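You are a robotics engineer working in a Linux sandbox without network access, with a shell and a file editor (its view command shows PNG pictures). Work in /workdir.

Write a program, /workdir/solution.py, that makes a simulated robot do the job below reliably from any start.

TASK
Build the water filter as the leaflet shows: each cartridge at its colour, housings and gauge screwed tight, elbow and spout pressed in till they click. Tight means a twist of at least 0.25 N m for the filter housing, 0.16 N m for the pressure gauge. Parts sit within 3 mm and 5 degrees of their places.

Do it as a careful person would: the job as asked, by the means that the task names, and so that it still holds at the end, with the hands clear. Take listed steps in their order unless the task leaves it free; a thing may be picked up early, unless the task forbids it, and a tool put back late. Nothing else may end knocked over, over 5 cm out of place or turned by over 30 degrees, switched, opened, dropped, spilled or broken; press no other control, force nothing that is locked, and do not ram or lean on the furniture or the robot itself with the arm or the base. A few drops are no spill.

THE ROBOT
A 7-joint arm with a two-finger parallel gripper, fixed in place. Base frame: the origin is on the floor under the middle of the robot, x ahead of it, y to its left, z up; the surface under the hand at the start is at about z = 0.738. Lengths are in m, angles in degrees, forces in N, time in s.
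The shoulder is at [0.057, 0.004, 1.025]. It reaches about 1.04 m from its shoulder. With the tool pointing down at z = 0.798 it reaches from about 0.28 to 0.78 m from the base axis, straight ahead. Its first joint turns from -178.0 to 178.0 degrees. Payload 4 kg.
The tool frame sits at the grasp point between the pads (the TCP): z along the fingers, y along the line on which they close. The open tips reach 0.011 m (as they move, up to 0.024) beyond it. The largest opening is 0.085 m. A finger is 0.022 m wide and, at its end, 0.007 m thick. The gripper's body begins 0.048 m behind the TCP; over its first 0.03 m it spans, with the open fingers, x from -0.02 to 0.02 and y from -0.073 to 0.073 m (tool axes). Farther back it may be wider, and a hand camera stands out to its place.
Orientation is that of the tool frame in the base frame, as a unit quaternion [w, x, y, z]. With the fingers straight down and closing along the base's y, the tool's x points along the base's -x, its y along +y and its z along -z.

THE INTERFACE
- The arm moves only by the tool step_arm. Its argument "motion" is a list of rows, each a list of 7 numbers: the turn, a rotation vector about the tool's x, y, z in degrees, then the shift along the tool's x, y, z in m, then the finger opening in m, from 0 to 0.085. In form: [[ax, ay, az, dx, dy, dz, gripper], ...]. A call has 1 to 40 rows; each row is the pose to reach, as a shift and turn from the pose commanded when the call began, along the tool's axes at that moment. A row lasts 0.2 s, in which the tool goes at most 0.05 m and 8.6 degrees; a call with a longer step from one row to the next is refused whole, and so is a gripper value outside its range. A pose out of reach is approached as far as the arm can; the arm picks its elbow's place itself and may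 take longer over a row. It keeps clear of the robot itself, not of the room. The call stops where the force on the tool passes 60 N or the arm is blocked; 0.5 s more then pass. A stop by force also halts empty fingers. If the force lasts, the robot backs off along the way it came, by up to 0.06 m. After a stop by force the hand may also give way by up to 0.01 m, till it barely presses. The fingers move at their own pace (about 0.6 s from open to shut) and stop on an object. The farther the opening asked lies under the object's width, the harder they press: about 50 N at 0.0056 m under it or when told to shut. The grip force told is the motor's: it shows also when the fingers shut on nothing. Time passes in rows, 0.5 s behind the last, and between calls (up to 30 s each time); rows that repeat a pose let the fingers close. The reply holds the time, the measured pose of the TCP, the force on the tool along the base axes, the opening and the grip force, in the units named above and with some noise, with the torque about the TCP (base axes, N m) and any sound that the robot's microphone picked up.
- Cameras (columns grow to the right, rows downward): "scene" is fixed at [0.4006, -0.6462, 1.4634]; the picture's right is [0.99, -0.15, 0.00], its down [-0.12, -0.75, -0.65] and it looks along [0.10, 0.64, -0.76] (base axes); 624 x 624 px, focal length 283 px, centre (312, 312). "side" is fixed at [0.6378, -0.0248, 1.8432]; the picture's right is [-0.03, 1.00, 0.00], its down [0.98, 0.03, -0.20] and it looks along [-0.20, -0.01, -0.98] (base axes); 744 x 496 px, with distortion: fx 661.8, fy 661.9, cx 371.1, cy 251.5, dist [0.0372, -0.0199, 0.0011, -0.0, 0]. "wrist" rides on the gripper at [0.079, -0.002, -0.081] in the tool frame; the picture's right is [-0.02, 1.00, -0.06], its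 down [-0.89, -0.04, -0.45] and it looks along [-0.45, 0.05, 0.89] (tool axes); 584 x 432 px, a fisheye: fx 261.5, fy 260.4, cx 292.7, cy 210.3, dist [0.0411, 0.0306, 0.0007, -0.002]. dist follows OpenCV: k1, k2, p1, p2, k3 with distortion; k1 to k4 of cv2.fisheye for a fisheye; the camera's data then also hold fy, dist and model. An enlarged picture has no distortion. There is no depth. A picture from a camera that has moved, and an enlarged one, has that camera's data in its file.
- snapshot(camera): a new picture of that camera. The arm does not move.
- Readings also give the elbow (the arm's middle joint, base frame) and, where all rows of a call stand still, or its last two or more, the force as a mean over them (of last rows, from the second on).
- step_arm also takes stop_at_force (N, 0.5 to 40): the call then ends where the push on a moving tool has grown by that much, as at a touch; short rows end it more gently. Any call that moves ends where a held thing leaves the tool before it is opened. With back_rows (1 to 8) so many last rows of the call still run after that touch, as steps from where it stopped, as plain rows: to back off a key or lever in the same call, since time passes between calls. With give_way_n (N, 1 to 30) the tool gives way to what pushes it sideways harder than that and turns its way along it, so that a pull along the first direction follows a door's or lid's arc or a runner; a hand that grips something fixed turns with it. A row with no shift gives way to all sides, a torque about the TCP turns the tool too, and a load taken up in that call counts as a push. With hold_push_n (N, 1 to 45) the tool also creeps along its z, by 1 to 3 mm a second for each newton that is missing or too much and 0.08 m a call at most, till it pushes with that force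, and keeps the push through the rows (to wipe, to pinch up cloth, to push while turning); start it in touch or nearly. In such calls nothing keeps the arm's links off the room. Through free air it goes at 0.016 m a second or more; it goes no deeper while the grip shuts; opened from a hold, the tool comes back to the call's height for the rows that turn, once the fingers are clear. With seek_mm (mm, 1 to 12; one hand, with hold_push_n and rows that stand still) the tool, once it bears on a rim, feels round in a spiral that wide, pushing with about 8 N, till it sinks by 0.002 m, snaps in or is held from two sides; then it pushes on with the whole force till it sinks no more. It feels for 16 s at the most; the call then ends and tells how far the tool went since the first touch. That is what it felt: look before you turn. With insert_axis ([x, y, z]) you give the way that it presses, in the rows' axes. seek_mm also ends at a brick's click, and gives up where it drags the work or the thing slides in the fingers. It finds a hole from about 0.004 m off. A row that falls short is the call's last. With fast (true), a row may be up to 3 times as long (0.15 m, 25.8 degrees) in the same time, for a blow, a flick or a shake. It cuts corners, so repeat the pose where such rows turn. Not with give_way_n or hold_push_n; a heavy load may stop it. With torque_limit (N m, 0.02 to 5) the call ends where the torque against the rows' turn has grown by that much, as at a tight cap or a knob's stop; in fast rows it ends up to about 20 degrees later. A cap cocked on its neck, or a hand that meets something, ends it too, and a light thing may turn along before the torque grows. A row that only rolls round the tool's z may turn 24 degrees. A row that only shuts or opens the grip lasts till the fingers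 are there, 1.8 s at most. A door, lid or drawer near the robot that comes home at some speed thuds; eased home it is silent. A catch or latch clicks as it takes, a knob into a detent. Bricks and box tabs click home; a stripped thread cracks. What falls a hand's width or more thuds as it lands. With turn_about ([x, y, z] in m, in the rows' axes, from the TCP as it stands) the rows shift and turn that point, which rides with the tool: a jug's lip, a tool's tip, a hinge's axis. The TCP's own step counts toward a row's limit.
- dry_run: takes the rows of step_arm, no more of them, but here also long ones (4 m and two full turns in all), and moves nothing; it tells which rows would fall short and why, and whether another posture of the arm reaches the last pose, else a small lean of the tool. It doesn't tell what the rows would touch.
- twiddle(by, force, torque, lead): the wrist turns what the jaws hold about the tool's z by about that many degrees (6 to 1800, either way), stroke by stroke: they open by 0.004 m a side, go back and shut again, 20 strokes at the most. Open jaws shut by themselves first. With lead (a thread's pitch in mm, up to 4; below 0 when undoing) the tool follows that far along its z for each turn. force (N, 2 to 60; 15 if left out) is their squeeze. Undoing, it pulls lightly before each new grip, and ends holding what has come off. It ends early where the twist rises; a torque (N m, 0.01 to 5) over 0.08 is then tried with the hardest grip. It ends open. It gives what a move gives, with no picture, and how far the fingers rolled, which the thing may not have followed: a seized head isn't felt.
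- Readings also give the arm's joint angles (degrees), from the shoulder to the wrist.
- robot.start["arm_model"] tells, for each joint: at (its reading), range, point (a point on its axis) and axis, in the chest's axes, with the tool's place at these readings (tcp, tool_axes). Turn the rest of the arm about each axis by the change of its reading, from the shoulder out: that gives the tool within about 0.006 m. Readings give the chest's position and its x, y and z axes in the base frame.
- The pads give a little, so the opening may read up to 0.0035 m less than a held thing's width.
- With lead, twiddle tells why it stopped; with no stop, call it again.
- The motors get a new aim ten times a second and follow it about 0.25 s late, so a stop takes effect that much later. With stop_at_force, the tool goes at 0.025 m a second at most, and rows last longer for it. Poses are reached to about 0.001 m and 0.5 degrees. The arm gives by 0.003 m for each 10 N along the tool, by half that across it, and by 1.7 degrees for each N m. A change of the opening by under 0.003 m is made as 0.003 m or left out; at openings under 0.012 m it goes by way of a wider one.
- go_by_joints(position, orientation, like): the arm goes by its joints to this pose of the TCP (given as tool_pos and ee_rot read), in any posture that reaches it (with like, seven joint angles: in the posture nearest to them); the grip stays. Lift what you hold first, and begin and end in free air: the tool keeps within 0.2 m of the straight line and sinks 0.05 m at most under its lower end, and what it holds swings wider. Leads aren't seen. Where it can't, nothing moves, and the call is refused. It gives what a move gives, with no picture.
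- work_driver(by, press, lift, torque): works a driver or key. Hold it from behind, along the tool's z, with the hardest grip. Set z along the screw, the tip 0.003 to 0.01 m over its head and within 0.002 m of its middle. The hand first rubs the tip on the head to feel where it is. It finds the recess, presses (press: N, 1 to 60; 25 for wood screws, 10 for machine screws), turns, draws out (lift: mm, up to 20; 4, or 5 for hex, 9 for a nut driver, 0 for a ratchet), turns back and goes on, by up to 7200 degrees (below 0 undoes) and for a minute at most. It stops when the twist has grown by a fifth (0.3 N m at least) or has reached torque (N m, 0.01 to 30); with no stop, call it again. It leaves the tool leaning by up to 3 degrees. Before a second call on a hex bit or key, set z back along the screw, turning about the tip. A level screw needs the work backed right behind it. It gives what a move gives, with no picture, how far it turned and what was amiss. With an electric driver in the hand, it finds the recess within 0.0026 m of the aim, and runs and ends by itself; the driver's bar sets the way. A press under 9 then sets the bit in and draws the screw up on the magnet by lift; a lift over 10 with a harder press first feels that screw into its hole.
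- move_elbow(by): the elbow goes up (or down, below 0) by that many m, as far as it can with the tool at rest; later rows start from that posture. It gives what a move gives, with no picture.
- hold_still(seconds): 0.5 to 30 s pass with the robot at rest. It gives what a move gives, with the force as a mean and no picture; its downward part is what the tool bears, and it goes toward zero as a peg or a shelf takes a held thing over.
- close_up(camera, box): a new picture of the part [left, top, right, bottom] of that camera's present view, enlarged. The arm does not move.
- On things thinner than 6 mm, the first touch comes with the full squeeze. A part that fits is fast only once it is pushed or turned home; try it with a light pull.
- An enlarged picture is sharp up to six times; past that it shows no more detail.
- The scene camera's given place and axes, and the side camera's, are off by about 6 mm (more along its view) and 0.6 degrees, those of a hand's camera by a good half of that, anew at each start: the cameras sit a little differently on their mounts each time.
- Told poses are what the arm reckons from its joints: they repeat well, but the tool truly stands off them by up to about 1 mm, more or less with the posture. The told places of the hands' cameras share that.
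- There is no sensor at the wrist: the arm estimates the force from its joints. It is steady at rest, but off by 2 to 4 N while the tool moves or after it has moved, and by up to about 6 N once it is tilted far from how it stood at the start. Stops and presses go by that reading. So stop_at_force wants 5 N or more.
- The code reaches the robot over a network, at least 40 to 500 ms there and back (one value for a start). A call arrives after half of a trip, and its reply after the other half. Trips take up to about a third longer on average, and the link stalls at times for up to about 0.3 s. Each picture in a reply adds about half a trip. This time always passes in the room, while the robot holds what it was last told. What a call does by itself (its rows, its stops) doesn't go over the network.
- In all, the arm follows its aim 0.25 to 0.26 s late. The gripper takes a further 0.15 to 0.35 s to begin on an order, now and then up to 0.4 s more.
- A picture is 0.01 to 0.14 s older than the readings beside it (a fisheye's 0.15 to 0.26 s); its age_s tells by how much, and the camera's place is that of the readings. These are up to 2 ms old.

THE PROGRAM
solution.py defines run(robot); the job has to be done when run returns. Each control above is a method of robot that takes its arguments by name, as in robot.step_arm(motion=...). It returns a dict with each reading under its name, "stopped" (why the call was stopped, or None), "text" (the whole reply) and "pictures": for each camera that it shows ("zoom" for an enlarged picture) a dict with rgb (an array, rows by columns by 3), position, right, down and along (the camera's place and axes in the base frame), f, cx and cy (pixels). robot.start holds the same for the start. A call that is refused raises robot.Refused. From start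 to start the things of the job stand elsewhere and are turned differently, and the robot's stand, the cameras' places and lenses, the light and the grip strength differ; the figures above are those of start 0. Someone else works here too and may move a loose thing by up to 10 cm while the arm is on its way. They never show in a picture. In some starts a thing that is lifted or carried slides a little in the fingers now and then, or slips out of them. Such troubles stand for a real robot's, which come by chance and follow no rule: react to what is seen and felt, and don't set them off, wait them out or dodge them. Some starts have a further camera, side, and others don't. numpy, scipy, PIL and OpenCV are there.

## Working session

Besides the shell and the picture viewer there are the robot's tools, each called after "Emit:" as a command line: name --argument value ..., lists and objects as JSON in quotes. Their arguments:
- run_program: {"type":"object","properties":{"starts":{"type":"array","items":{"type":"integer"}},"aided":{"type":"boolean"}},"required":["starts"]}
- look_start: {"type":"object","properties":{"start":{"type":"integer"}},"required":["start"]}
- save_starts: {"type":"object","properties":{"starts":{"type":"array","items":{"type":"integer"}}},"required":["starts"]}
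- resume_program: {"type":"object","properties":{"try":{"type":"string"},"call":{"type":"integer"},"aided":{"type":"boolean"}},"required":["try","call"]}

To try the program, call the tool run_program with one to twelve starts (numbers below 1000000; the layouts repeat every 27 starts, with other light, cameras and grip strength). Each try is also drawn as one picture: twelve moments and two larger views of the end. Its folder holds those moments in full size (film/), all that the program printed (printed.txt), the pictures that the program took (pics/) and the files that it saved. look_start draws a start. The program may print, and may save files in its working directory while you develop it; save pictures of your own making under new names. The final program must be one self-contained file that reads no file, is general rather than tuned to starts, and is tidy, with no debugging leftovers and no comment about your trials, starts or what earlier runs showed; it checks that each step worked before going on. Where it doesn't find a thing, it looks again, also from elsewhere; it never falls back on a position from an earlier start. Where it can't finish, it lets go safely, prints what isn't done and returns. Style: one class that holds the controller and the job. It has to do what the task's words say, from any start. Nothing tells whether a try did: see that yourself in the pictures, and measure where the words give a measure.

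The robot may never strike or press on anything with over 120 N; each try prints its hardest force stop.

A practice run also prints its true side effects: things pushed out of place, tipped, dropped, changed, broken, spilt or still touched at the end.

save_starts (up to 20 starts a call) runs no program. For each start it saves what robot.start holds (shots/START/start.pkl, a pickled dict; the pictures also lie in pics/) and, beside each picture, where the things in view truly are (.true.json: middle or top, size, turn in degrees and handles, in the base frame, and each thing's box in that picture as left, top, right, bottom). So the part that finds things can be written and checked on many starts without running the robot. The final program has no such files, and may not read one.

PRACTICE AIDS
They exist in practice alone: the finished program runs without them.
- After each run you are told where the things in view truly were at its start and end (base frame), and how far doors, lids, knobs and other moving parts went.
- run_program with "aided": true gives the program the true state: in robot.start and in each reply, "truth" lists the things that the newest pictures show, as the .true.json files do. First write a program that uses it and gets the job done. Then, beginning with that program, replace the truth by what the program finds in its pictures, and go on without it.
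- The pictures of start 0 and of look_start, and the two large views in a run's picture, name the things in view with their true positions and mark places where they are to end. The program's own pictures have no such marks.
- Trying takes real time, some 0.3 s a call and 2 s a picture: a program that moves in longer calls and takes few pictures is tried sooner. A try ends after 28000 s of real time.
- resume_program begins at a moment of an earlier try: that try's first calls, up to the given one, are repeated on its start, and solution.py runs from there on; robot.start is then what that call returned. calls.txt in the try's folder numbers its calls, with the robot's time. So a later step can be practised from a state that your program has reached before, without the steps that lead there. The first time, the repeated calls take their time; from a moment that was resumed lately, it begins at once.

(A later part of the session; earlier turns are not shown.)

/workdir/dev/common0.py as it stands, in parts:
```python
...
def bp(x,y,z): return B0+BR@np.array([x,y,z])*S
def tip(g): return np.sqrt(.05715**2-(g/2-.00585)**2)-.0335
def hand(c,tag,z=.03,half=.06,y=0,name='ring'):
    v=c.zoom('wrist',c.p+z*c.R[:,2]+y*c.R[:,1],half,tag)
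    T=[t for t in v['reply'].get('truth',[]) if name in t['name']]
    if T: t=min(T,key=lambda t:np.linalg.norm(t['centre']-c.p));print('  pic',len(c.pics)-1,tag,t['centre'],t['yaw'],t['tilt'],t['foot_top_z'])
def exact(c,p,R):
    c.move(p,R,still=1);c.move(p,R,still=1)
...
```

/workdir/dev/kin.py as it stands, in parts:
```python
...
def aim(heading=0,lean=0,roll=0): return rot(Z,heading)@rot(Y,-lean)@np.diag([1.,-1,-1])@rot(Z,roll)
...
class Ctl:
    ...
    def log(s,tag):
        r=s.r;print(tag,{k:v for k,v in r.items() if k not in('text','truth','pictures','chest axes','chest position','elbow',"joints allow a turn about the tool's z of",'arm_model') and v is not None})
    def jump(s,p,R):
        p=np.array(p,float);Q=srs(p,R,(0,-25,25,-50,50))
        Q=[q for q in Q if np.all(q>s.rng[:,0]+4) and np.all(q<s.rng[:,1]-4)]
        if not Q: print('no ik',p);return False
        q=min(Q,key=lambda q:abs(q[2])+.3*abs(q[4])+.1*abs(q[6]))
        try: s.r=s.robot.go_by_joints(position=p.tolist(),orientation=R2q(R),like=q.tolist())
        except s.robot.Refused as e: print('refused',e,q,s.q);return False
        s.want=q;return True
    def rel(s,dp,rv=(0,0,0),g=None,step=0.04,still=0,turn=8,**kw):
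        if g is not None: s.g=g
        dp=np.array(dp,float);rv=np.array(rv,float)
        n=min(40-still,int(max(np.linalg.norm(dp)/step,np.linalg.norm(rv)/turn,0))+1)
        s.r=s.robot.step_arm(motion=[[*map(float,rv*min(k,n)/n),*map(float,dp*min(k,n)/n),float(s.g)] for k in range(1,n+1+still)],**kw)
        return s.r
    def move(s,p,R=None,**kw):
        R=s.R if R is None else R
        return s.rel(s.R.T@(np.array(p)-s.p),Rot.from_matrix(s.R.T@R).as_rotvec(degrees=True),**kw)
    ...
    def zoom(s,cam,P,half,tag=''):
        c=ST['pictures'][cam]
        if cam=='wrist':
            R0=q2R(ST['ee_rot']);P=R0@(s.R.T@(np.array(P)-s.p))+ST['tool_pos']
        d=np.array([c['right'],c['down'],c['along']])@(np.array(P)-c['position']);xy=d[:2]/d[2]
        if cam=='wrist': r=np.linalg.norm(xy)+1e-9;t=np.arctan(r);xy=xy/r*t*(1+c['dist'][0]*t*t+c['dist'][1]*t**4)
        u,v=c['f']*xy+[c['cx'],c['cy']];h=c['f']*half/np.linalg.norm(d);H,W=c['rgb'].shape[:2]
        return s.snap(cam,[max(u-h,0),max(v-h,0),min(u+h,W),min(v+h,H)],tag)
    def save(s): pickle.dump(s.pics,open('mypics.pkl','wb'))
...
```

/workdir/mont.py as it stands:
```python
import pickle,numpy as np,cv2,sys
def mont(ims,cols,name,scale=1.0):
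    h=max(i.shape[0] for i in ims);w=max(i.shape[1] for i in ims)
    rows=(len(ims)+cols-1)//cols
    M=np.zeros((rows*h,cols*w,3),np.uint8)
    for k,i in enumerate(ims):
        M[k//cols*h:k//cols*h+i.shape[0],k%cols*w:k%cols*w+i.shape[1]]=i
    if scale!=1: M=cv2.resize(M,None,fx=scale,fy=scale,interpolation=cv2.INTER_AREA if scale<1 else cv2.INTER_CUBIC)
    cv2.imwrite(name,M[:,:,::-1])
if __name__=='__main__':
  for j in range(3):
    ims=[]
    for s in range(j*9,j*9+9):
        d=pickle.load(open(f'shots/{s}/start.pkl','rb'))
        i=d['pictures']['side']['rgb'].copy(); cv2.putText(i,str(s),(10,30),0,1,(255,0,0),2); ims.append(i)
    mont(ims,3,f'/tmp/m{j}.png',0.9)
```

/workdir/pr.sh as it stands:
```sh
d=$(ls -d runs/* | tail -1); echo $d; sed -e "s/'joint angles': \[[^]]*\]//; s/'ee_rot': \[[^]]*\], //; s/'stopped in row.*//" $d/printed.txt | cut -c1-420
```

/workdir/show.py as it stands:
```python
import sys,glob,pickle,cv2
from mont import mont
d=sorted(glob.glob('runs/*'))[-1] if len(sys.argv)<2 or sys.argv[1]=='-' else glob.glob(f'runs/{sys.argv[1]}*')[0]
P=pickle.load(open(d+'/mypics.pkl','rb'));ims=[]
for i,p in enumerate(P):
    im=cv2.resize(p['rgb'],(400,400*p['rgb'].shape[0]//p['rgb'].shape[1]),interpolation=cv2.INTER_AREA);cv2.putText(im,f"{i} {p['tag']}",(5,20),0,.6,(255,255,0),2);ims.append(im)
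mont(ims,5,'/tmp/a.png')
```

View /tmp/a.png

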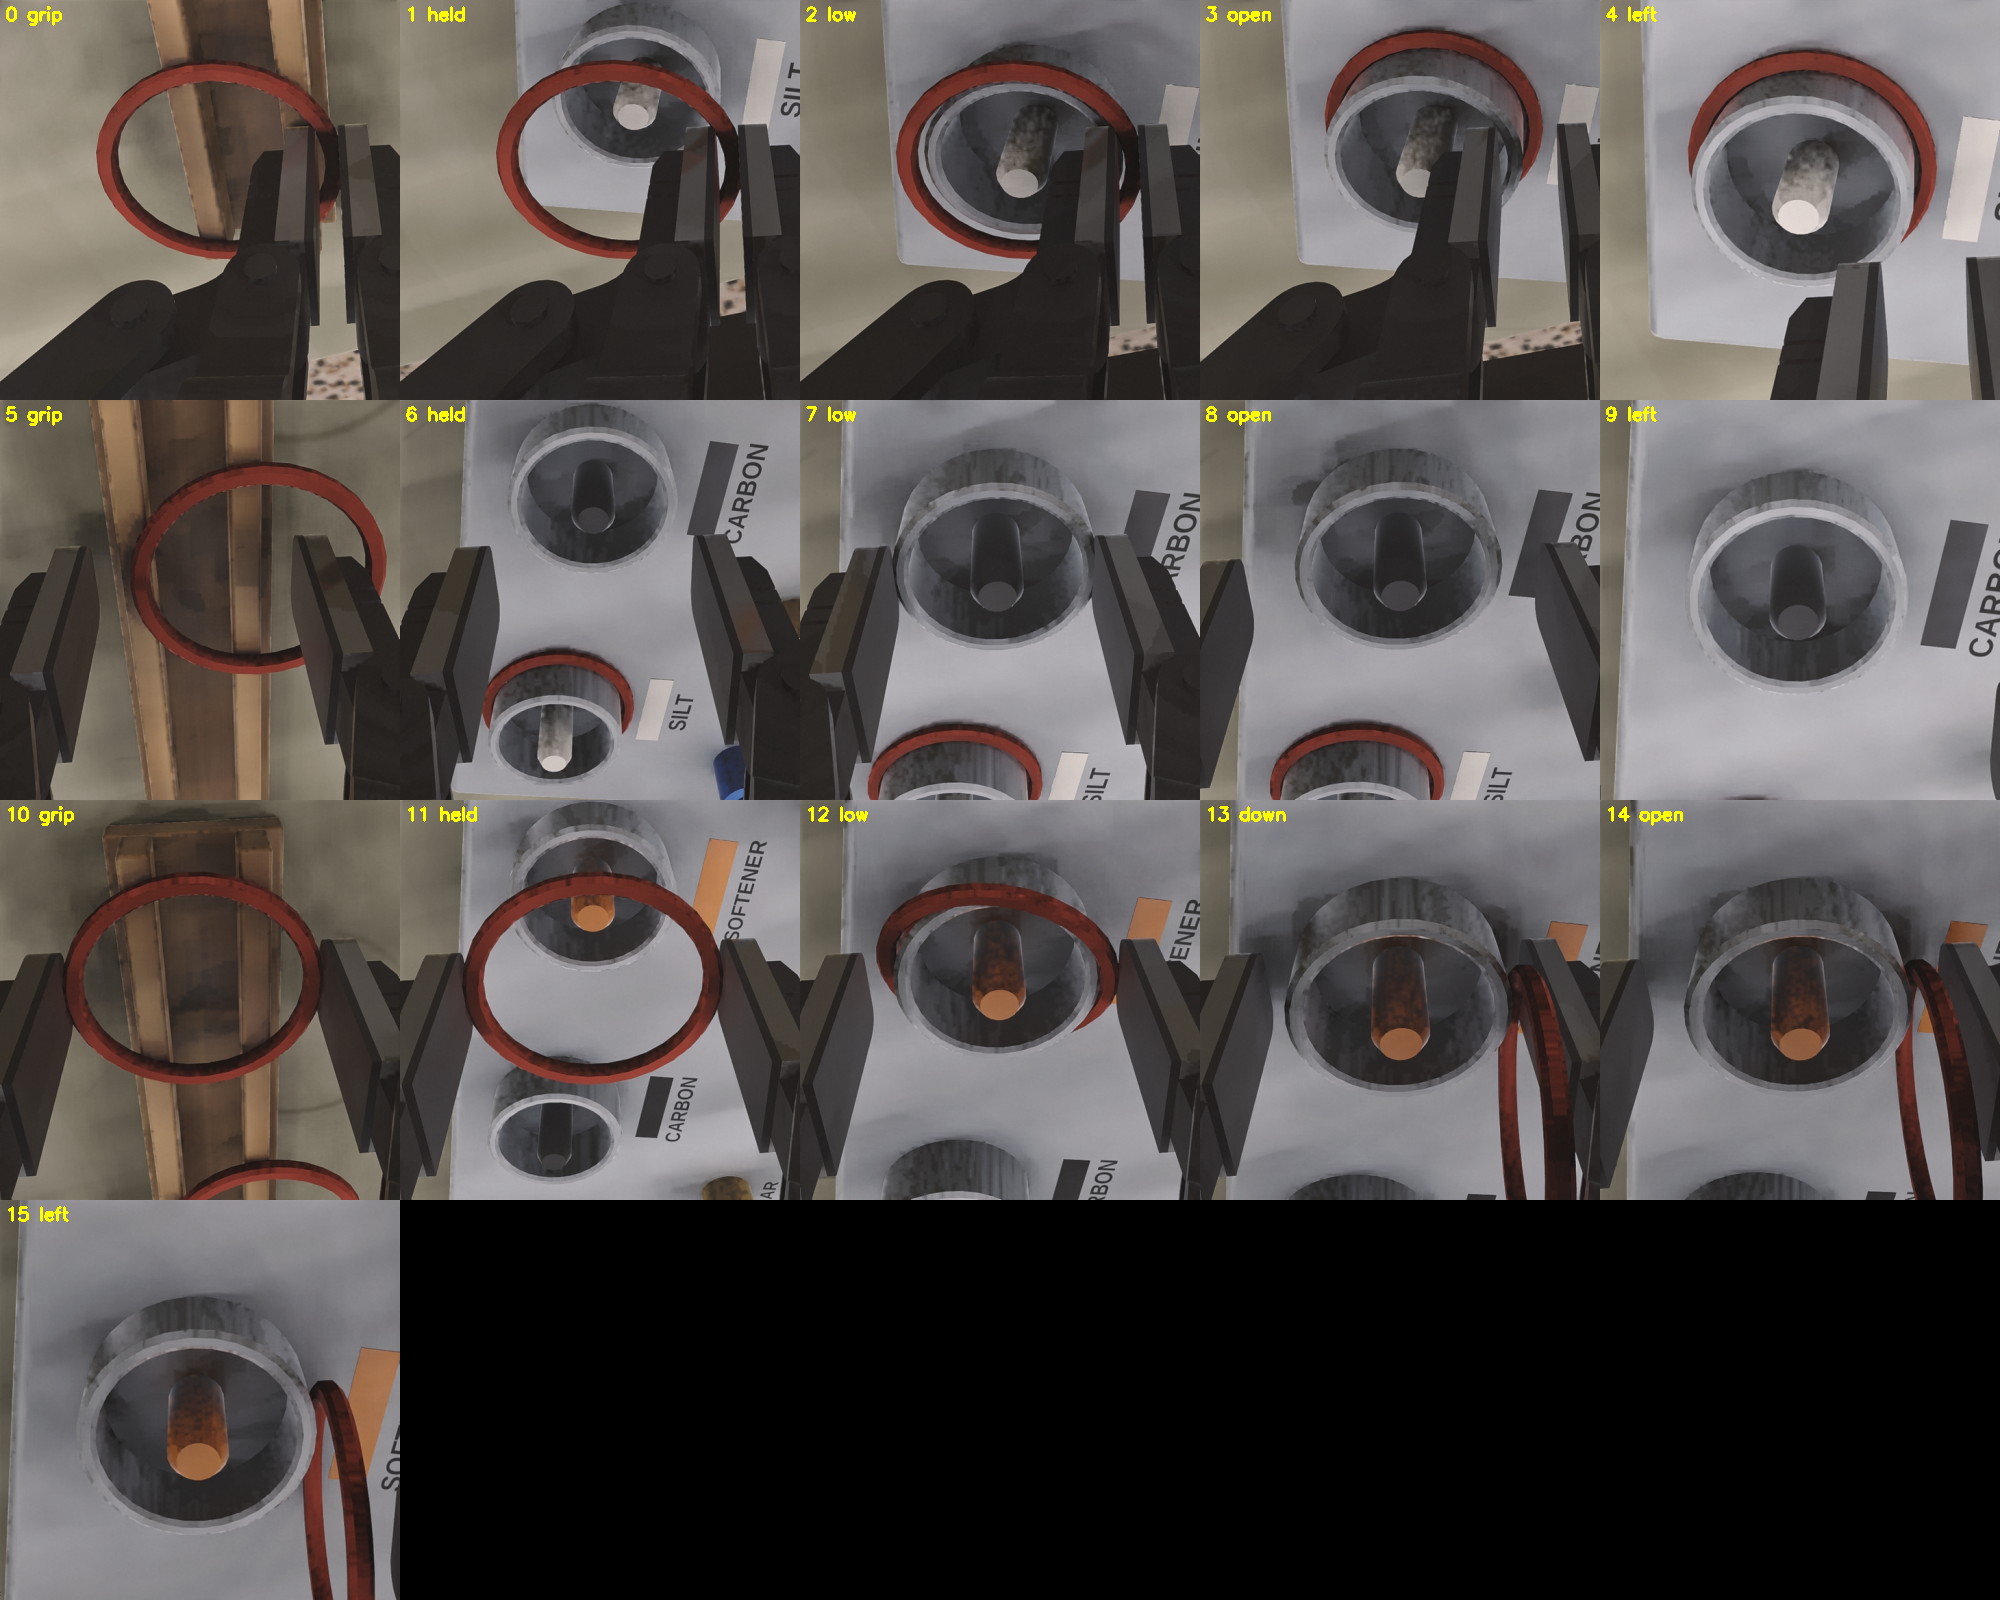

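```bash
cd /workdir
head -16 runs/008_start0/calls.txt | tr '\n' ';'
cat > dev/e5.py <<'E'
def run(robot):
    np.set_printoptions(precision=4,suppress=True,linewidth=150)
    c=Ctl(robot)
    try:
        c.g=.06;c.rel([0,0,-.1]);xy=(.389,-.271);R=aim(-20);z=.836+tip(.036)-.022
        c.move([*xy,.95],R);exact(c,[*xy,z],R);c.rel([0,0,0],g=.03);c.rel([0,0,-.1])
        P=bp(-100,35,59)+[0,0,z-ZT+.004];c.move([*P[:2],c.p[2]],R);c.move(P,R)
        c.rel([0,0,.04],step=.004,stop_at_force=8);c.rel([0,0,0],g=.05);c.rel([0,0,-.1])
        xy=(.412,.3384);R=aim(46);z=.866+tip(.012)-.014
        c.move([*xy,.96],R,g=.04);exact(c,[*xy,z],R);c.rel([0,0,0],g=.0);c.rel([0,0,-.15])
        P=bp(-100,35,134)+[0,0,z-ZT+.01];R=aim(100)
        c.jump([*P[:2],c.p[2]],R);exact(c,P-[0,0,.085],R)
        c.rel([0,0,.03],step=.003,stop_at_force=8);c.log('down');print('bottom z',(c.p[2]-z)/S);xy=c.p[:2]
        for i in range(9):
            r=c.rel([0,0,0],[0,0,180],turn=23,hold_push_n=6,torque_limit=.4);c.log('tw');print('bottom z',(c.p[2]-z)/S,c.q)
            if r['stopped']: 
                c.r=robot.hold_still(seconds=.5);c.log('hold');hand(c,'tight',.06,.07,name='hous')
                for lim in (.4,.6):
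                    c.rel([0,0,0],[0,0,20],turn=1.5,torque_limit=lim,still=2);c.log('again');print(c.q)
                break
            c.rel([0,0,0],g=.055);c.rel([0,0,0],[0,0,-180],turn=23);c.rel([0,0,0],g=0);c.log('regrip')
        c.rel([0,0,0],g=.055);c.rel([0,0,-.06]);hand(c,'left',.1,.07,name='hous');c.zoom('scene',bp(-100,35,80),.1)
        xy=(.4948,-.3921);R=aim(-110);z=.7765+tip(.04)-.014
        c.jump([*xy,.97],R);exact(c,[*xy,z],R);c.rel([0,0,0],g=0);c.log('grip');c.rel([0,0,-.17])
        P=bp(-50,-45,52)+[0,0,z-ZT+.003];c.move([*P[:2],c.p[2]],R);exact(c,P,R);hand(c,'hover',.03,.05,name='gauge')
        c.rel([0,0,.02],step=.002,stop_at_force=8);c.log('down');print('bottom z',(c.p[2]-z)/S)
        for i in range(14):
            r=c.rel([0,0,0],[0,0,90 if i else 40],turn=23,hold_push_n=5,torque_limit=.25);c.log('tw');print('bottom z',(c.p[2]-z)/S,c.q[6])
            if r['stopped']: 
                c.r=robot.hold_still(seconds=.5);c.log('hold');hand(c,'tight',.03,.05,name='gauge')
                c.rel([0,0,0],[0,0,15],turn=1.5,torque_limit=.3,still=2);c.log('again');print(c.q[6]);hand(c,'tight',.03,.05,name='gauge')
                break
            c.rel([0,0,0],g=.047);c.rel([0,0,0],[0,0,-90],turn=23);c.rel([0,0,0],g=0)
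        c.rel([0,0,0],g=.047);c.rel([0,0,-.15]);hand(c,'left',.16,.07,name='gauge')
    finally: c.save()
E
cat dev/kin.py dev/common0.py dev/e5.py > solution.py
```

```text
1 1.5 s step_arm;2 9.2 s go_by_joints;3 12.7 s go_by_joints;4 14.2 s step_arm;5 15.6 s step_arm;6 16.7 s step_arm;7 18.2 s step_arm;8 18.4 s close_up;9 19.7 s step_arm;10 21.4 s step_arm;11 21.7 s close_up;12 22.9 s step_arm;13 24.1 s step_arm;14 24.2 s close_up;15 26.3 s step_arm;16 26.6 s close_up;
```

Emit:
resume_program --try "008_start0" --call 17 --aided true

```text
start 0: the program ran to its end; ended at 237 s after 99 calls; force stops 0; side effects: none; picture: runs/009_start0/film.png
truly, at the start (base frame, m): filter base middle [0.476, 0.026, 0.767], turned -20.0 degrees; sealing ring middle [0.348, 0.266, 0.757], turned 108.0 degrees; white cartridge middle [0.389, -0.271, 0.787], turned -59.0 degrees; sealing ring middle [0.436, 0.247, 0.757], turned 91.0 degrees; black cartridge middle [0.66, 0.372, 0.787], turned -175.0 degrees; sealing ring middle [0.526, 0.233, 0.757], turned 61.0 degrees; orange cartridge middle [0.645, 0.305, 0.787], turned 153.0 degrees; filter housing middle [0.412, 0.338, 0.802], turned -134.0 degrees; filter housing middle [0.484, -0.216, 0.765], turned -129.0 degrees; filter housing middle [0.644, -0.232, 0.765], turned -108.0 degrees; pressure gauge middle [0.495, -0.392, 0.757], turned -14.0 degrees; inlet elbow middle [0.481, -0.473, 0.745], turned 135.0 degrees; swan-neck spout middle [0.591, -0.371, 0.823], turned -2.0 degrees; fitting block middle [0.508, -0.339, 0.751], turned -92.0 degrees; leaflet middle [0.804, 0.086, 0.871], turned -88.0 degrees; seal rest middle [0.436, 0.249, 0.746], turned -100.0 degrees
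truly, at the end (base frame, m): filter base middle [0.476, 0.026, 0.767], turned -20.0 degrees; sealing ring middle [0.395, 0.092, 0.773], turned 112.0 degrees; white cartridge middle [0.396, 0.093, 0.82], turned -8.0 degrees; sealing ring middle [0.438, 0.263, 0.757], turned 98.0 degrees; black cartridge middle [0.66, 0.372, 0.787], turned -175.0 degrees; sealing ring middle [0.529, 0.255, 0.757], turned 67.0 degrees; orange cartridge middle [0.645, 0.305, 0.787], turned 153.0 degrees; filter housing middle [0.489, 0.162, 0.765], turned -152.0 degrees; filter housing middle [0.484, -0.216, 0.765], turned -129.0 degrees; filter housing middle [0.644, -0.232, 0.765], turned -108.0 degrees; pressure gauge middle [0.415, 0.002, 0.796], turned 100.0 degrees; inlet elbow middle [0.481, -0.473, 0.745], turned 135.0 degrees; swan-neck spout middle [0.591, -0.374, 0.823], turned -2.0 degrees; seal rest middle [0.437, 0.261, 0.746], turned -93.0 degrees; fitting block middle [0.508, -0.339, 0.751], turned -92.0 degrees; leaflet middle [0.804, 0.086, 0.871], turned -88.0 degrees
.0 91 [0.725, 0.805]
grip 117.5 [0.4955, -0.3921, 0.7848] F [0.97, 1.05, 1.7] T [-0.08, 0.12, 0.03] g 0.0388 49.5 
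  pic 3 hover [0.415, 0.002, 0.811] -13.0 1 [0.792, 0.83]
down 127.9 [0.4148, 0.0025, 0.8279] F [0.0, -0.2, 1.8] T [0.02, 0.14, -0.02] g 0.0388 49.0 {'stopped': 'stopped in row 9: the force on the tool changed by as much as was asked; the commanded pose now lies on the ro'}
bottom z 44.28222807710009
tw 130.8 [0.4155, 0.0021, 0.8276] F [-1.0, 0.5, 4.5] T [-0.07, 0.08, 0.19] g 0.0388 49.0 
bottom z 43.9770398777105 -143.4
tw 141.0 [0.4148, 0.0016, 0.8263] F [-3.6, -2.2, 6.0] T [0.25, 0.27, 0.09] g 0.0388 49.7 
bottom z 42.6545576803555 -173.9
tw 150.8 [0.4149, 0.0016, 0.8243] F [-2.8, -0.6, 5.7] T [-0.22, 0.4, 0.18] g 0.0388 49.7 
bottom z 40.619969684424674 -175.9
tw 158.8 [0.4147, 0.0016, 0.8229] F [-3.4, -3.0, 3.9] T [0.16, 0.08, 0.16] g 0.0388 49.4 
bottom z 39.19575808727303 -176.1
tw 168.3 [0.4142, 0.0016, 0.8218] F [-1.9, -2.3, 2.9] T [0.12, 0.34, 0.06] g 0.0388 49.1 
bottom z 38.076734689511085 -176.0
tw 177.1 [0.4146, 0.0015, 0.8207] F [-3.1, -2.5, 5.9] T [0.17, 0.35, 0.05] g 0.0388 49.9 
bottom z 36.95771129174914 -175.8
tw 185.7 [0.4142, 0.0013, 0.8191] F [-4.1, -0.8, 4.1] T [-0.06, 0.3, 0.12] g 0.0388 50.0 
bottom z 35.33004089500455 -175.9
tw 194.1 [0.4144, 0.0014, 0.8181] F [-3.1, -2.7, 7.4] T [0.14, 0.39, 0.07] g 0.0388 49.5 
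bottom z 34.31274689703913 -175.8
tw 203.8 [0.4145, 0.0016, 0.816] F [-2.9, -1.2, 4.7] T [-0.09, 0.13, 0.15] g 0.0384 50.0 
bottom z 32.17642950131167 -176.3
tw 211.9 [0.414, 0.0011, 0.8151] F [-6.0, -2.1, 8.7] T [0.2, 0.12, 0.11] g 0.0384 49.9 
bottom z 31.260864903142895 -175.9
tw 222.1 [0.4141, 0.0012, 0.8135] F [-4.7, -1.9, 6.2] T [0.24, 0.3, 0.17] g 0.0384 49.3 
bottom z 29.63319450639819 -175.9
tw 229.3 [0.4145, 0.0025, 0.8114] F [-1.5, 1.7, 1.1] T [-0.01, -0.13, -0.17] g 0.0388 50.0 {'stopped': 'stopped in row 2: the torque grew by the amount asked; the commanded pose is now the measured one'}
bottom z 27.496877110670834 -147.9
hold 230.5 [0.4145, 0.0025, 0.8114] F [-1.83, 3.12, 1.02] T [0.01, -0.15, -0.15] g 0.0388 50.1 
  pic 4 tight [0.415, 0.002, 0.796] 104.0 0 [0.777, 0.816]
again 232.9 [0.4145, 0.0025, 0.8114] F [-0.7, 0.3, 0.9] T [0.1, 0.06, 0.09] g 0.0388 50.1 {'stopped': 'stopped in row 4: the torque grew by the amount asked; the commanded pose is now the measured one'}
-151.3
  pic 5 tight [0.415, 0.002, 0.796] 100.0 0 [0.777, 0.816]
  pic 6 left [0.415, 0.002, 0.796] 100.0 0 [0.777, 0.816]
```

```bash
cd /workdir; sh pr.sh | head -30; python3 show.py
```

```text
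runs/009_start0
down 67.1 [0.3958, 0.0931, 0.9024] F [-0.8, 0.9, -0.9] T [-0.2, -0.07, 0.19] g 0.0 34.6 
bottom z 27.21281470064371
tw 72.5 [0.3964, 0.0929, 0.8932] F [-0.1, -0.7, 7.9] T [-0.09, -0.18, 0.11] g 0.0 34.1 
bottom z 17.853709919361933 [ 38.2  18.5  29.  118.6 -12.4  45.5 -81.8]
regrip 79.2 [0.3975, 0.0933, 0.8933] F [1.59, -0.57, 5.22] T [-0.13, 0.17, 0.05] g 0.0 39.7 
tw 84.7 [0.3968, 0.0923, 0.8933] F [0.5, 0.2, 6.5] T [-0.12, -0.05, -0.04] g 0.0 39.9 
bottom z 17.955439319158465 [  -7.5   20.4  -28.9  116.8   13.6   45.8 -109.5]
regrip 91.7 [0.3963, 0.0936, 0.8931] F [0.31, -0.61, 4.03] T [0.14, 0.17, -0.03] g 0.0 39.6 
tw 96.5 [0.3966, 0.0924, 0.8933] F [0.6, 0.0, 6.5] T [-0.13, 0.23, 0.04] g 0.0 40.7 {'stopped': 
bottom z 17.955439319158465 [-27.6  30.2 -59.8 116.2  33.3  52.7 -48.2]
hold 97.7 [0.3966, 0.0928, 0.8933] F [1.06, 0.2, 2.03] T [-0.13, 0.14, 0.04] g 0.0 40.1 
  pic 0 tight [0.489, 0.162, 0.765] -152.0 91 [0.725, 0.805]
again 102.0 [0.3964, 0.0925, 0.8934] F [0.7, -0.63, 0.84] T [0.05, 0.24, -0.06] g 0.0 40.2 
[-24.8  27.8 -54.6 116.2  29.4  50.8 -64.1]
again 106.0 [0.3965, 0.0926, 0.8934] F [-0.19, 0.22, 1.24] T [-0.19, -0.06, 0.04] g 0.0 40.1 
[-21.   25.3 -48.2 116.3  24.9  49.  -79.4]
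  pic 1 left [0.489, 0.162, 0.765] -152.0 91 [0.725, 0.805]
grip 117.5 [0.4955, -0.3921, 0.7848] F [0.97, 1.05, 1.7] T [-0.08, 0.12, 0.03] g 0.0388 49.5 
  pic 3 hover [0.415, 0.002, 0.811] -13.0 1 [0.792, 0.83]
down 127.9 [0.4148, 0.0025, 0.8279] F [0.0, -0.2, 1.8] T [0.02, 0.14, -0.02] g 0.0388 49.0 {'stopped': 
bottom z 44.28222807710009
tw 130.8 [0.4155, 0.0021, 0.8276] F [-1.0, 0.5, 4.5] T [-0.07, 0.08, 0.19] g 0.0388 49.0 
bottom z 43.9770398777105 -143.4
tw 141.0 [0.4148, 0.0016, 0.8263] F [-3.6, -2.2, 6.0] T [0.25, 0.27, 0.09] g 0.0388 49.7 
bottom z 42.6545576803555 -173.9
tw 150.8 [0.4149, 0.0016, 0.8243] F [-2.8, -0.6, 5.7] T [-0.22, 0.4, 0.18] g 0.0388 49.7 
bottom z 40.619969684424674 -175.9
tw 158.8 [0.4147, 0.0016, 0.8229] F [-3.4, -3.0, 3.9] T [0.16, 0.08, 0.16] g 0.0388 49.4 
bottom z 39.19575808727303 -176.1
```

```bash
cd /workdir && ls && ls dev runs && cat dev/kin.py dev/common0.py dev/e5.py
```

```text
dev
mont.py
pics
pr.sh
runs
shots
show.py
solution.py
start0
tr.py
dev:
common0.py
e1.py
e2.py
e3.py
e4.py
e5.py
he0.npy
kin.py
m1.py
m2.py
m3.py
v0.py

runs:
003_start0
004_start0
005_start0
006_start0
007_start0
008_start0
009_start0
import numpy as np, cv2, pickle, time
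from scipy.spatial.transform import Rotation as Rot
def q2R(q): return Rot.from_quat([q[1],q[2],q[3],q[0]]).as_matrix()
def R2q(R):
    x,y,z,w=Rot.from_matrix(R).as_quat(); return [float(w),float(x),float(y),float(z)]
def rot(axis,deg):
    return cv2.Rodrigues(np.asarray(axis,float)*np.radians(deg))[0]
X,Y,Z=np.eye(3)
DOWN=np.diag([-1.,1,-1])
def down(yaw=0,pitch=0,roll=0): return rot(Z,yaw)@rot(Y,-pitch)@DOWN@rot(Z,roll)
class Kin:
    def __init__(s,start):
        m=start['arm_model'];A=np.array(start['chest axes']).T;c=np.array(start['chest position'])
        s.at=np.array(m['at']);s.rng=np.array(m['range']);s.pt=np.array(m['point'])@A.T+c;s.ax=np.array(m['axis'])@A.T
        s.ax/=np.linalg.norm(s.ax,axis=1)[:,None]
        s.p0=np.array(start['tool_pos']);s.R0=q2R(start['ee_rot'])
    def fk(s,q):
        R=np.eye(3);t=np.zeros(3);P=[];A=[]
        for a,p,d in zip(s.ax,s.pt,np.asarray(q)-s.at):
            P.append(R@p+t);A.append(R@a)
            r=rot(a,d);t=t+R@(p-r@p);R=R@r
        return R@s.p0+t,R@s.R0,np.array(P),np.array(A)
    def ik(s,p,R,q,w=(1,1,0.05,1,1,1,1),it=60):
        q=np.array(q,float);W=np.array(w,float)
        for _ in range(it):
            pp,RR,P,A=s.fk(q)
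            e=np.r_[p-pp,0.3*Rot.from_matrix(R@RR.T).as_rotvec()]
            if np.linalg.norm(e)<1e-4: return q
            e*=min(1,0.1/np.linalg.norm(e))
            J=np.r_[np.cross(A,pp-P).T,0.3*A.T]*W
            q=np.clip(q+np.degrees(W*(J.T@np.linalg.solve(J@J.T+1e-4*np.eye(6),e))),*s.rng.T)
        return None
def aim(heading=0,lean=0,roll=0): return rot(Z,heading)@rot(Y,-lean)@np.diag([1.,-1,-1])@rot(Z,roll)
def srs(p,R,psis=(0,),S=np.array([.06,0,1.025]),L1=.4208,L2=.3144,L3=.3097):
    W=p-L3*R[:,2];d=np.linalg.norm(W-S);c4=(d*d-L1*L1-L2*L2)/(2*L1*L2)
    if abs(c4)>1: return []
    q4=np.degrees(np.arccos(c4));n=(W-S)/d;a=(d*d+L1*L1-L2*L2)/(2*d);h=np.sqrt(L1*L1-a*a)
    up=Z-n*n[2];up/=np.linalg.norm(up);out=[]
    for psi in psis:
        E=S+a*n+h*(rot(n,psi)@up);u=(E-S)/L1;f=(W-E)/L2
        for s2 in(1,-1):
            q1=np.degrees(np.arctan2(s2*u[1],s2*u[0]));q2=s2*np.degrees(np.arccos(u[2]))
            A=rot(Z,q1)@rot(Y,q2);g=A.T@f;q3=np.degrees(np.arctan2(g[1],g[0]))
            B=(A@rot(Z,q3)@rot(Y,q4)).T@R@np.diag([-1.,-1,1])
            for s6 in(1,-1):
                out.append([q1,q2,-q3,q4,-np.degrees(np.arctan2(s6*B[1,2],s6*B[0,2])),s6*np.degrees(np.arccos(B[2,2])),-np.degrees(np.arctan2(s6*B[2,1],-s6*B[2,0]))])
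    return np.array(out)
class Ctl:
    def __init__(s,robot):
        s.robot=robot;s.r=robot.start;s.g=0.085
        s.rng=np.array([[-175.0, 175.0], [-126.0, 126.0], [-175.0, 175.0], [2.0, 145.0], [-175.0, 175.0], [-117.0, 117.0], [-175.0, 175.0]]);s.pics=[];s.truth=robot.start.get('truth')
    p=property(lambda s:np.array(s.r['tool_pos']));R=property(lambda s:q2R(s.r['ee_rot']));q=property(lambda s:np.array(s.r['joint angles']))
    def log(s,tag):
        r=s.r;print(tag,{k:v for k,v in r.items() if k not in('text','truth','pictures','chest axes','chest position','elbow',"joints allow a turn about the tool's z of",'arm_model') and v is not None})
    def jump(s,p,R):
        p=np.array(p,float);Q=srs(p,R,(0,-25,25,-50,50))
        Q=[q for q in Q if np.all(q>s.rng[:,0]+4) and np.all(q<s.rng[:,1]-4)]
        if not Q: print('no ik',p);return False
        q=min(Q,key=lambda q:abs(q[2])+.3*abs(q[4])+.1*abs(q[6]))
        try: s.r=s.robot.go_by_joints(position=p.tolist(),orientation=R2q(R),like=q.tolist())
        except s.robot.Refused as e: print('refused',e,q,s.q);return False
        s.want=q;return True
    def rel(s,dp,rv=(0,0,0),g=None,step=0.04,still=0,turn=8,**kw):
        if g is not None: s.g=g
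        dp=np.array(dp,float);rv=np.array(rv,float)
        n=min(40-still,int(max(np.linalg.norm(dp)/step,np.linalg.norm(rv)/turn,0))+1)
        s.r=s.robot.step_arm(motion=[[*map(float,rv*min(k,n)/n),*map(float,dp*min(k,n)/n),float(s.g)] for k in range(1,n+1+still)],**kw)
        return s.r
    def move(s,p,R=None,**kw):
        R=s.R if R is None else R
        return s.rel(s.R.T@(np.array(p)-s.p),Rot.from_matrix(s.R.T@R).as_rotvec(degrees=True),**kw)
    def snap(s,cam='wrist',box=None,tag=''):
        r=s.robot.snapshot(camera=cam) if box is None else s.robot.close_up(camera=cam,box=[int(b) for b in box])
        v=dict(next(iter(r['pictures'].values())));v.update(tag=tag,cam=cam,reply={k:w for k,w in r.items() if k!='pictures'},p=s.p,R=s.R,gap=s.r['finger_gap'])
        s.pics.append(v);return v
    def zoom(s,cam,P,half,tag=''):
        c=ST['pictures'][cam]
        if cam=='wrist':
            R0=q2R(ST['ee_rot']);P=R0@(s.R.T@(np.array(P)-s.p))+ST['tool_pos']
        d=np.array([c['right'],c['down'],c['along']])@(np.array(P)-c['position']);xy=d[:2]/d[2]
        if cam=='wrist': r=np.linalg.norm(xy)+1e-9;t=np.arctan(r);xy=xy/r*t*(1+c['dist'][0]*t*t+c['dist'][1]*t**4)
        u,v=c['f']*xy+[c['cx'],c['cy']];h=c['f']*half/np.linalg.norm(d);H,W=c['rgb'].shape[:2]
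        return s.snap(cam,[max(u-h,0),max(v-h,0),min(u+h,W),min(v+h,H)],tag)
    def save(s): pickle.dump(s.pics,open('mypics.pkl','wb'))
    def t(s,name): return [t for t in s.truth if name in t['name']]
    def look(s,P,heading,lean,dist,roll=0):
        R=aim(heading,lean,roll);return s.jump(np.array(P)-R@(np.array([.08,0,-.083])+dist*np.array([-.55,0,.835])),R)
from numpy import array
ST={'tool_pos': [0.4788, -0.0517, 1.0358], 'ee_rot': [0.0, 0.0, 1.0, 0.0], 'pictures': {'scene': {'position': array([ 0.4006, -0.6462,  1.4634]), 'right': array([ 0.9882, -0.1532,  0.    ]), 'down': array([-0.1162, -0.7493, -0.6519]), 'along': array([ 0.0999,  0.6442, -0.7583]), 'f': 283.4, 'cx': 312.0, 'cy': 312.0, 'age_s': 0.086, 'rgb': (624, 624, 3)}, 'wrist': {'position': array([ 0.4003, -0.0522,  1.1181]), 'right': array([0.0171, 0.9977, 0.0655]), 'down': array([ 0.8939, -0.0446,  0.4461]), 'along': array([ 0.448 ,  0.0509, -0.8926]), 'f': 261.5, 'cx': 292.7, 'cy': 210.3, 'fy': 260.4, 'dist': array([ 0.0411,  0.0306,  0.0007, -0.002 ]), 'model': 'fisheye', 'age_s': 0.2, 'rgb': (432, 584, 3)}, 'side': {'position': array([ 0.6378, -0.0248,  1.8432]), 'right': array([-0.0317,  0.9995,  0.    ]), 'down': array([ 0.9797,  0.031 , -0.1982]), 'along': array([-0.1981, -0.0063, -0.9802]), 'f': 661.8, 'cx': 371.1, 'cy': 251.5, 'fy': 661.9, 'dist': array([ 0.0372, -0.0199,  0.0011, -0.    ,  0.    ]), 'model': 'radial', 'age_s': 0.046, 'rgb': (496, 744, 3)}}}
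for v in ST["pictures"].values(): v["rgb"]=np.zeros(v["rgb"],np.uint8)
S=.983e-3;ZT=.738;B0=np.array([.4761,.0265,ZT]);BR=rot(Z,-20.19)
def bp(x,y,z): return B0+BR@np.array([x,y,z])*S
def tip(g): return np.sqrt(.05715**2-(g/2-.00585)**2)-.0335
def hand(c,tag,z=.03,half=.06,y=0,name='ring'):
    v=c.zoom('wrist',c.p+z*c.R[:,2]+y*c.R[:,1],half,tag)
    T=[t for t in v['reply'].get('truth',[]) if name in t['name']]
    if T: t=min(T,key=lambda t:np.linalg.norm(t['centre']-c.p));print('  pic',len(c.pics)-1,tag,t['centre'],t['yaw'],t['tilt'],t['foot_top_z'])
def exact(c,p,R):
    c.move(p,R,still=1);c.move(p,R,still=1)
def _log(s,tag):
    r=s.r;print(tag,r['time_s'],r['tool_pos'],'F',r.get('mean force',r['force']),'T',r['torque'],'g',r['finger_gap'],r['grip_force'],{k:(v[:110] if isinstance(v,str) else v) for k,v in r.items() if k not in('time_s','tool_pos','ee_rot','force','mean force','torque','finger_gap','grip_force','joint angles','text','truth','pictures','chest axes','chest position','elbow',"joints allow a turn about the tool's z of",'arm_model') and v is not None and not k.startswith('stopped in')} or '')
Ctl.log=_log
def run(robot):
    np.set_printoptions(precision=4,suppress=True,linewidth=150)
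    c=Ctl(robot)
    try:
        c.g=.06;c.rel([0,0,-.1]);xy=(.389,-.271);R=aim(-20);z=.836+tip(.036)-.022
        c.move([*xy,.95],R);exact(c,[*xy,z],R);c.rel([0,0,0],g=.03);c.rel([0,0,-.1])
        P=bp(-100,35,59)+[0,0,z-ZT+.004];c.move([*P[:2],c.p[2]],R);c.move(P,R)
        c.rel([0,0,.04],step=.004,stop_at_force=8);c.rel([0,0,0],g=.05);c.rel([0,0,-.1])
        xy=(.412,.3384);R=aim(46);z=.866+tip(.012)-.014
        c.move([*xy,.96],R,g=.04);exact(c,[*xy,z],R);c.rel([0,0,0],g=.0);c.rel([0,0,-.15])
        P=bp(-100,35,134)+[0,0,z-ZT+.01];R=aim(100)
        c.jump([*P[:2],c.p[2]],R);exact(c,P-[0,0,.085],R)
        c.rel([0,0,.03],step=.003,stop_at_force=8);c.log('down');print('bottom z',(c.p[2]-z)/S);xy=c.p[:2]
        for i in range(9):
            r=c.rel([0,0,0],[0,0,180],turn=23,hold_push_n=6,torque_limit=.4);c.log('tw');print('bottom z',(c.p[2]-z)/S,c.q)
            if r['stopped']: 
                c.r=robot.hold_still(seconds=.5);c.log('hold');hand(c,'tight',.06,.07,name='hous')
                for lim in (.4,.6):
                    c.rel([0,0,0],[0,0,20],turn=1.5,torque_limit=lim,still=2);c.log('again');print(c.q)
                break
            c.rel([0,0,0],g=.055);c.rel([0,0,0],[0,0,-180],turn=23);c.rel([0,0,0],g=0);c.log('regrip')
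        c.rel([0,0,0],g=.055);c.rel([0,0,-.06]);hand(c,'left',.1,.07,name='hous');c.zoom('scene',bp(-100,35,80),.1)
        xy=(.4948,-.3921);R=aim(-110);z=.7765+tip(.04)-.014
        c.jump([*xy,.97],R);exact(c,[*xy,z],R);c.rel([0,0,0],g=0);c.log('grip');c.rel([0,0,-.17])
        P=bp(-50,-45,52)+[0,0,z-ZT+.003];c.move([*P[:2],c.p[2]],R);exact(c,P,R);hand(c,'hover',.03,.05,name='gauge')
        c.rel([0,0,.02],step=.002,stop_at_force=8);c.log('down');print('bottom z',(c.p[2]-z)/S)
        for i in range(14):
            r=c.rel([0,0,0],[0,0,90 if i else 40],turn=23,hold_push_n=5,torque_limit=.25);c.log('tw');print('bottom z',(c.p[2]-z)/S,c.q[6])
            if r['stopped']: 
                c.r=robot.hold_still(seconds=.5);c.log('hold');hand(c,'tight',.03,.05,name='gauge')
                c.rel([0,0,0],[0,0,15],turn=1.5,torque_limit=.3,still=2);c.log('again');print(c.q[6]);hand(c,'tight',.03,.05,name='gauge')
                break
            c.rel([0,0,0],g=.047);c.rel([0,0,0],[0,0,-90],turn=23);c.rel([0,0,0],g=0)
        c.rel([0,0,0],g=.047);c.rel([0,0,-.15]);hand(c,'left',.16,.07,name='gauge')
    finally: c.save()
```

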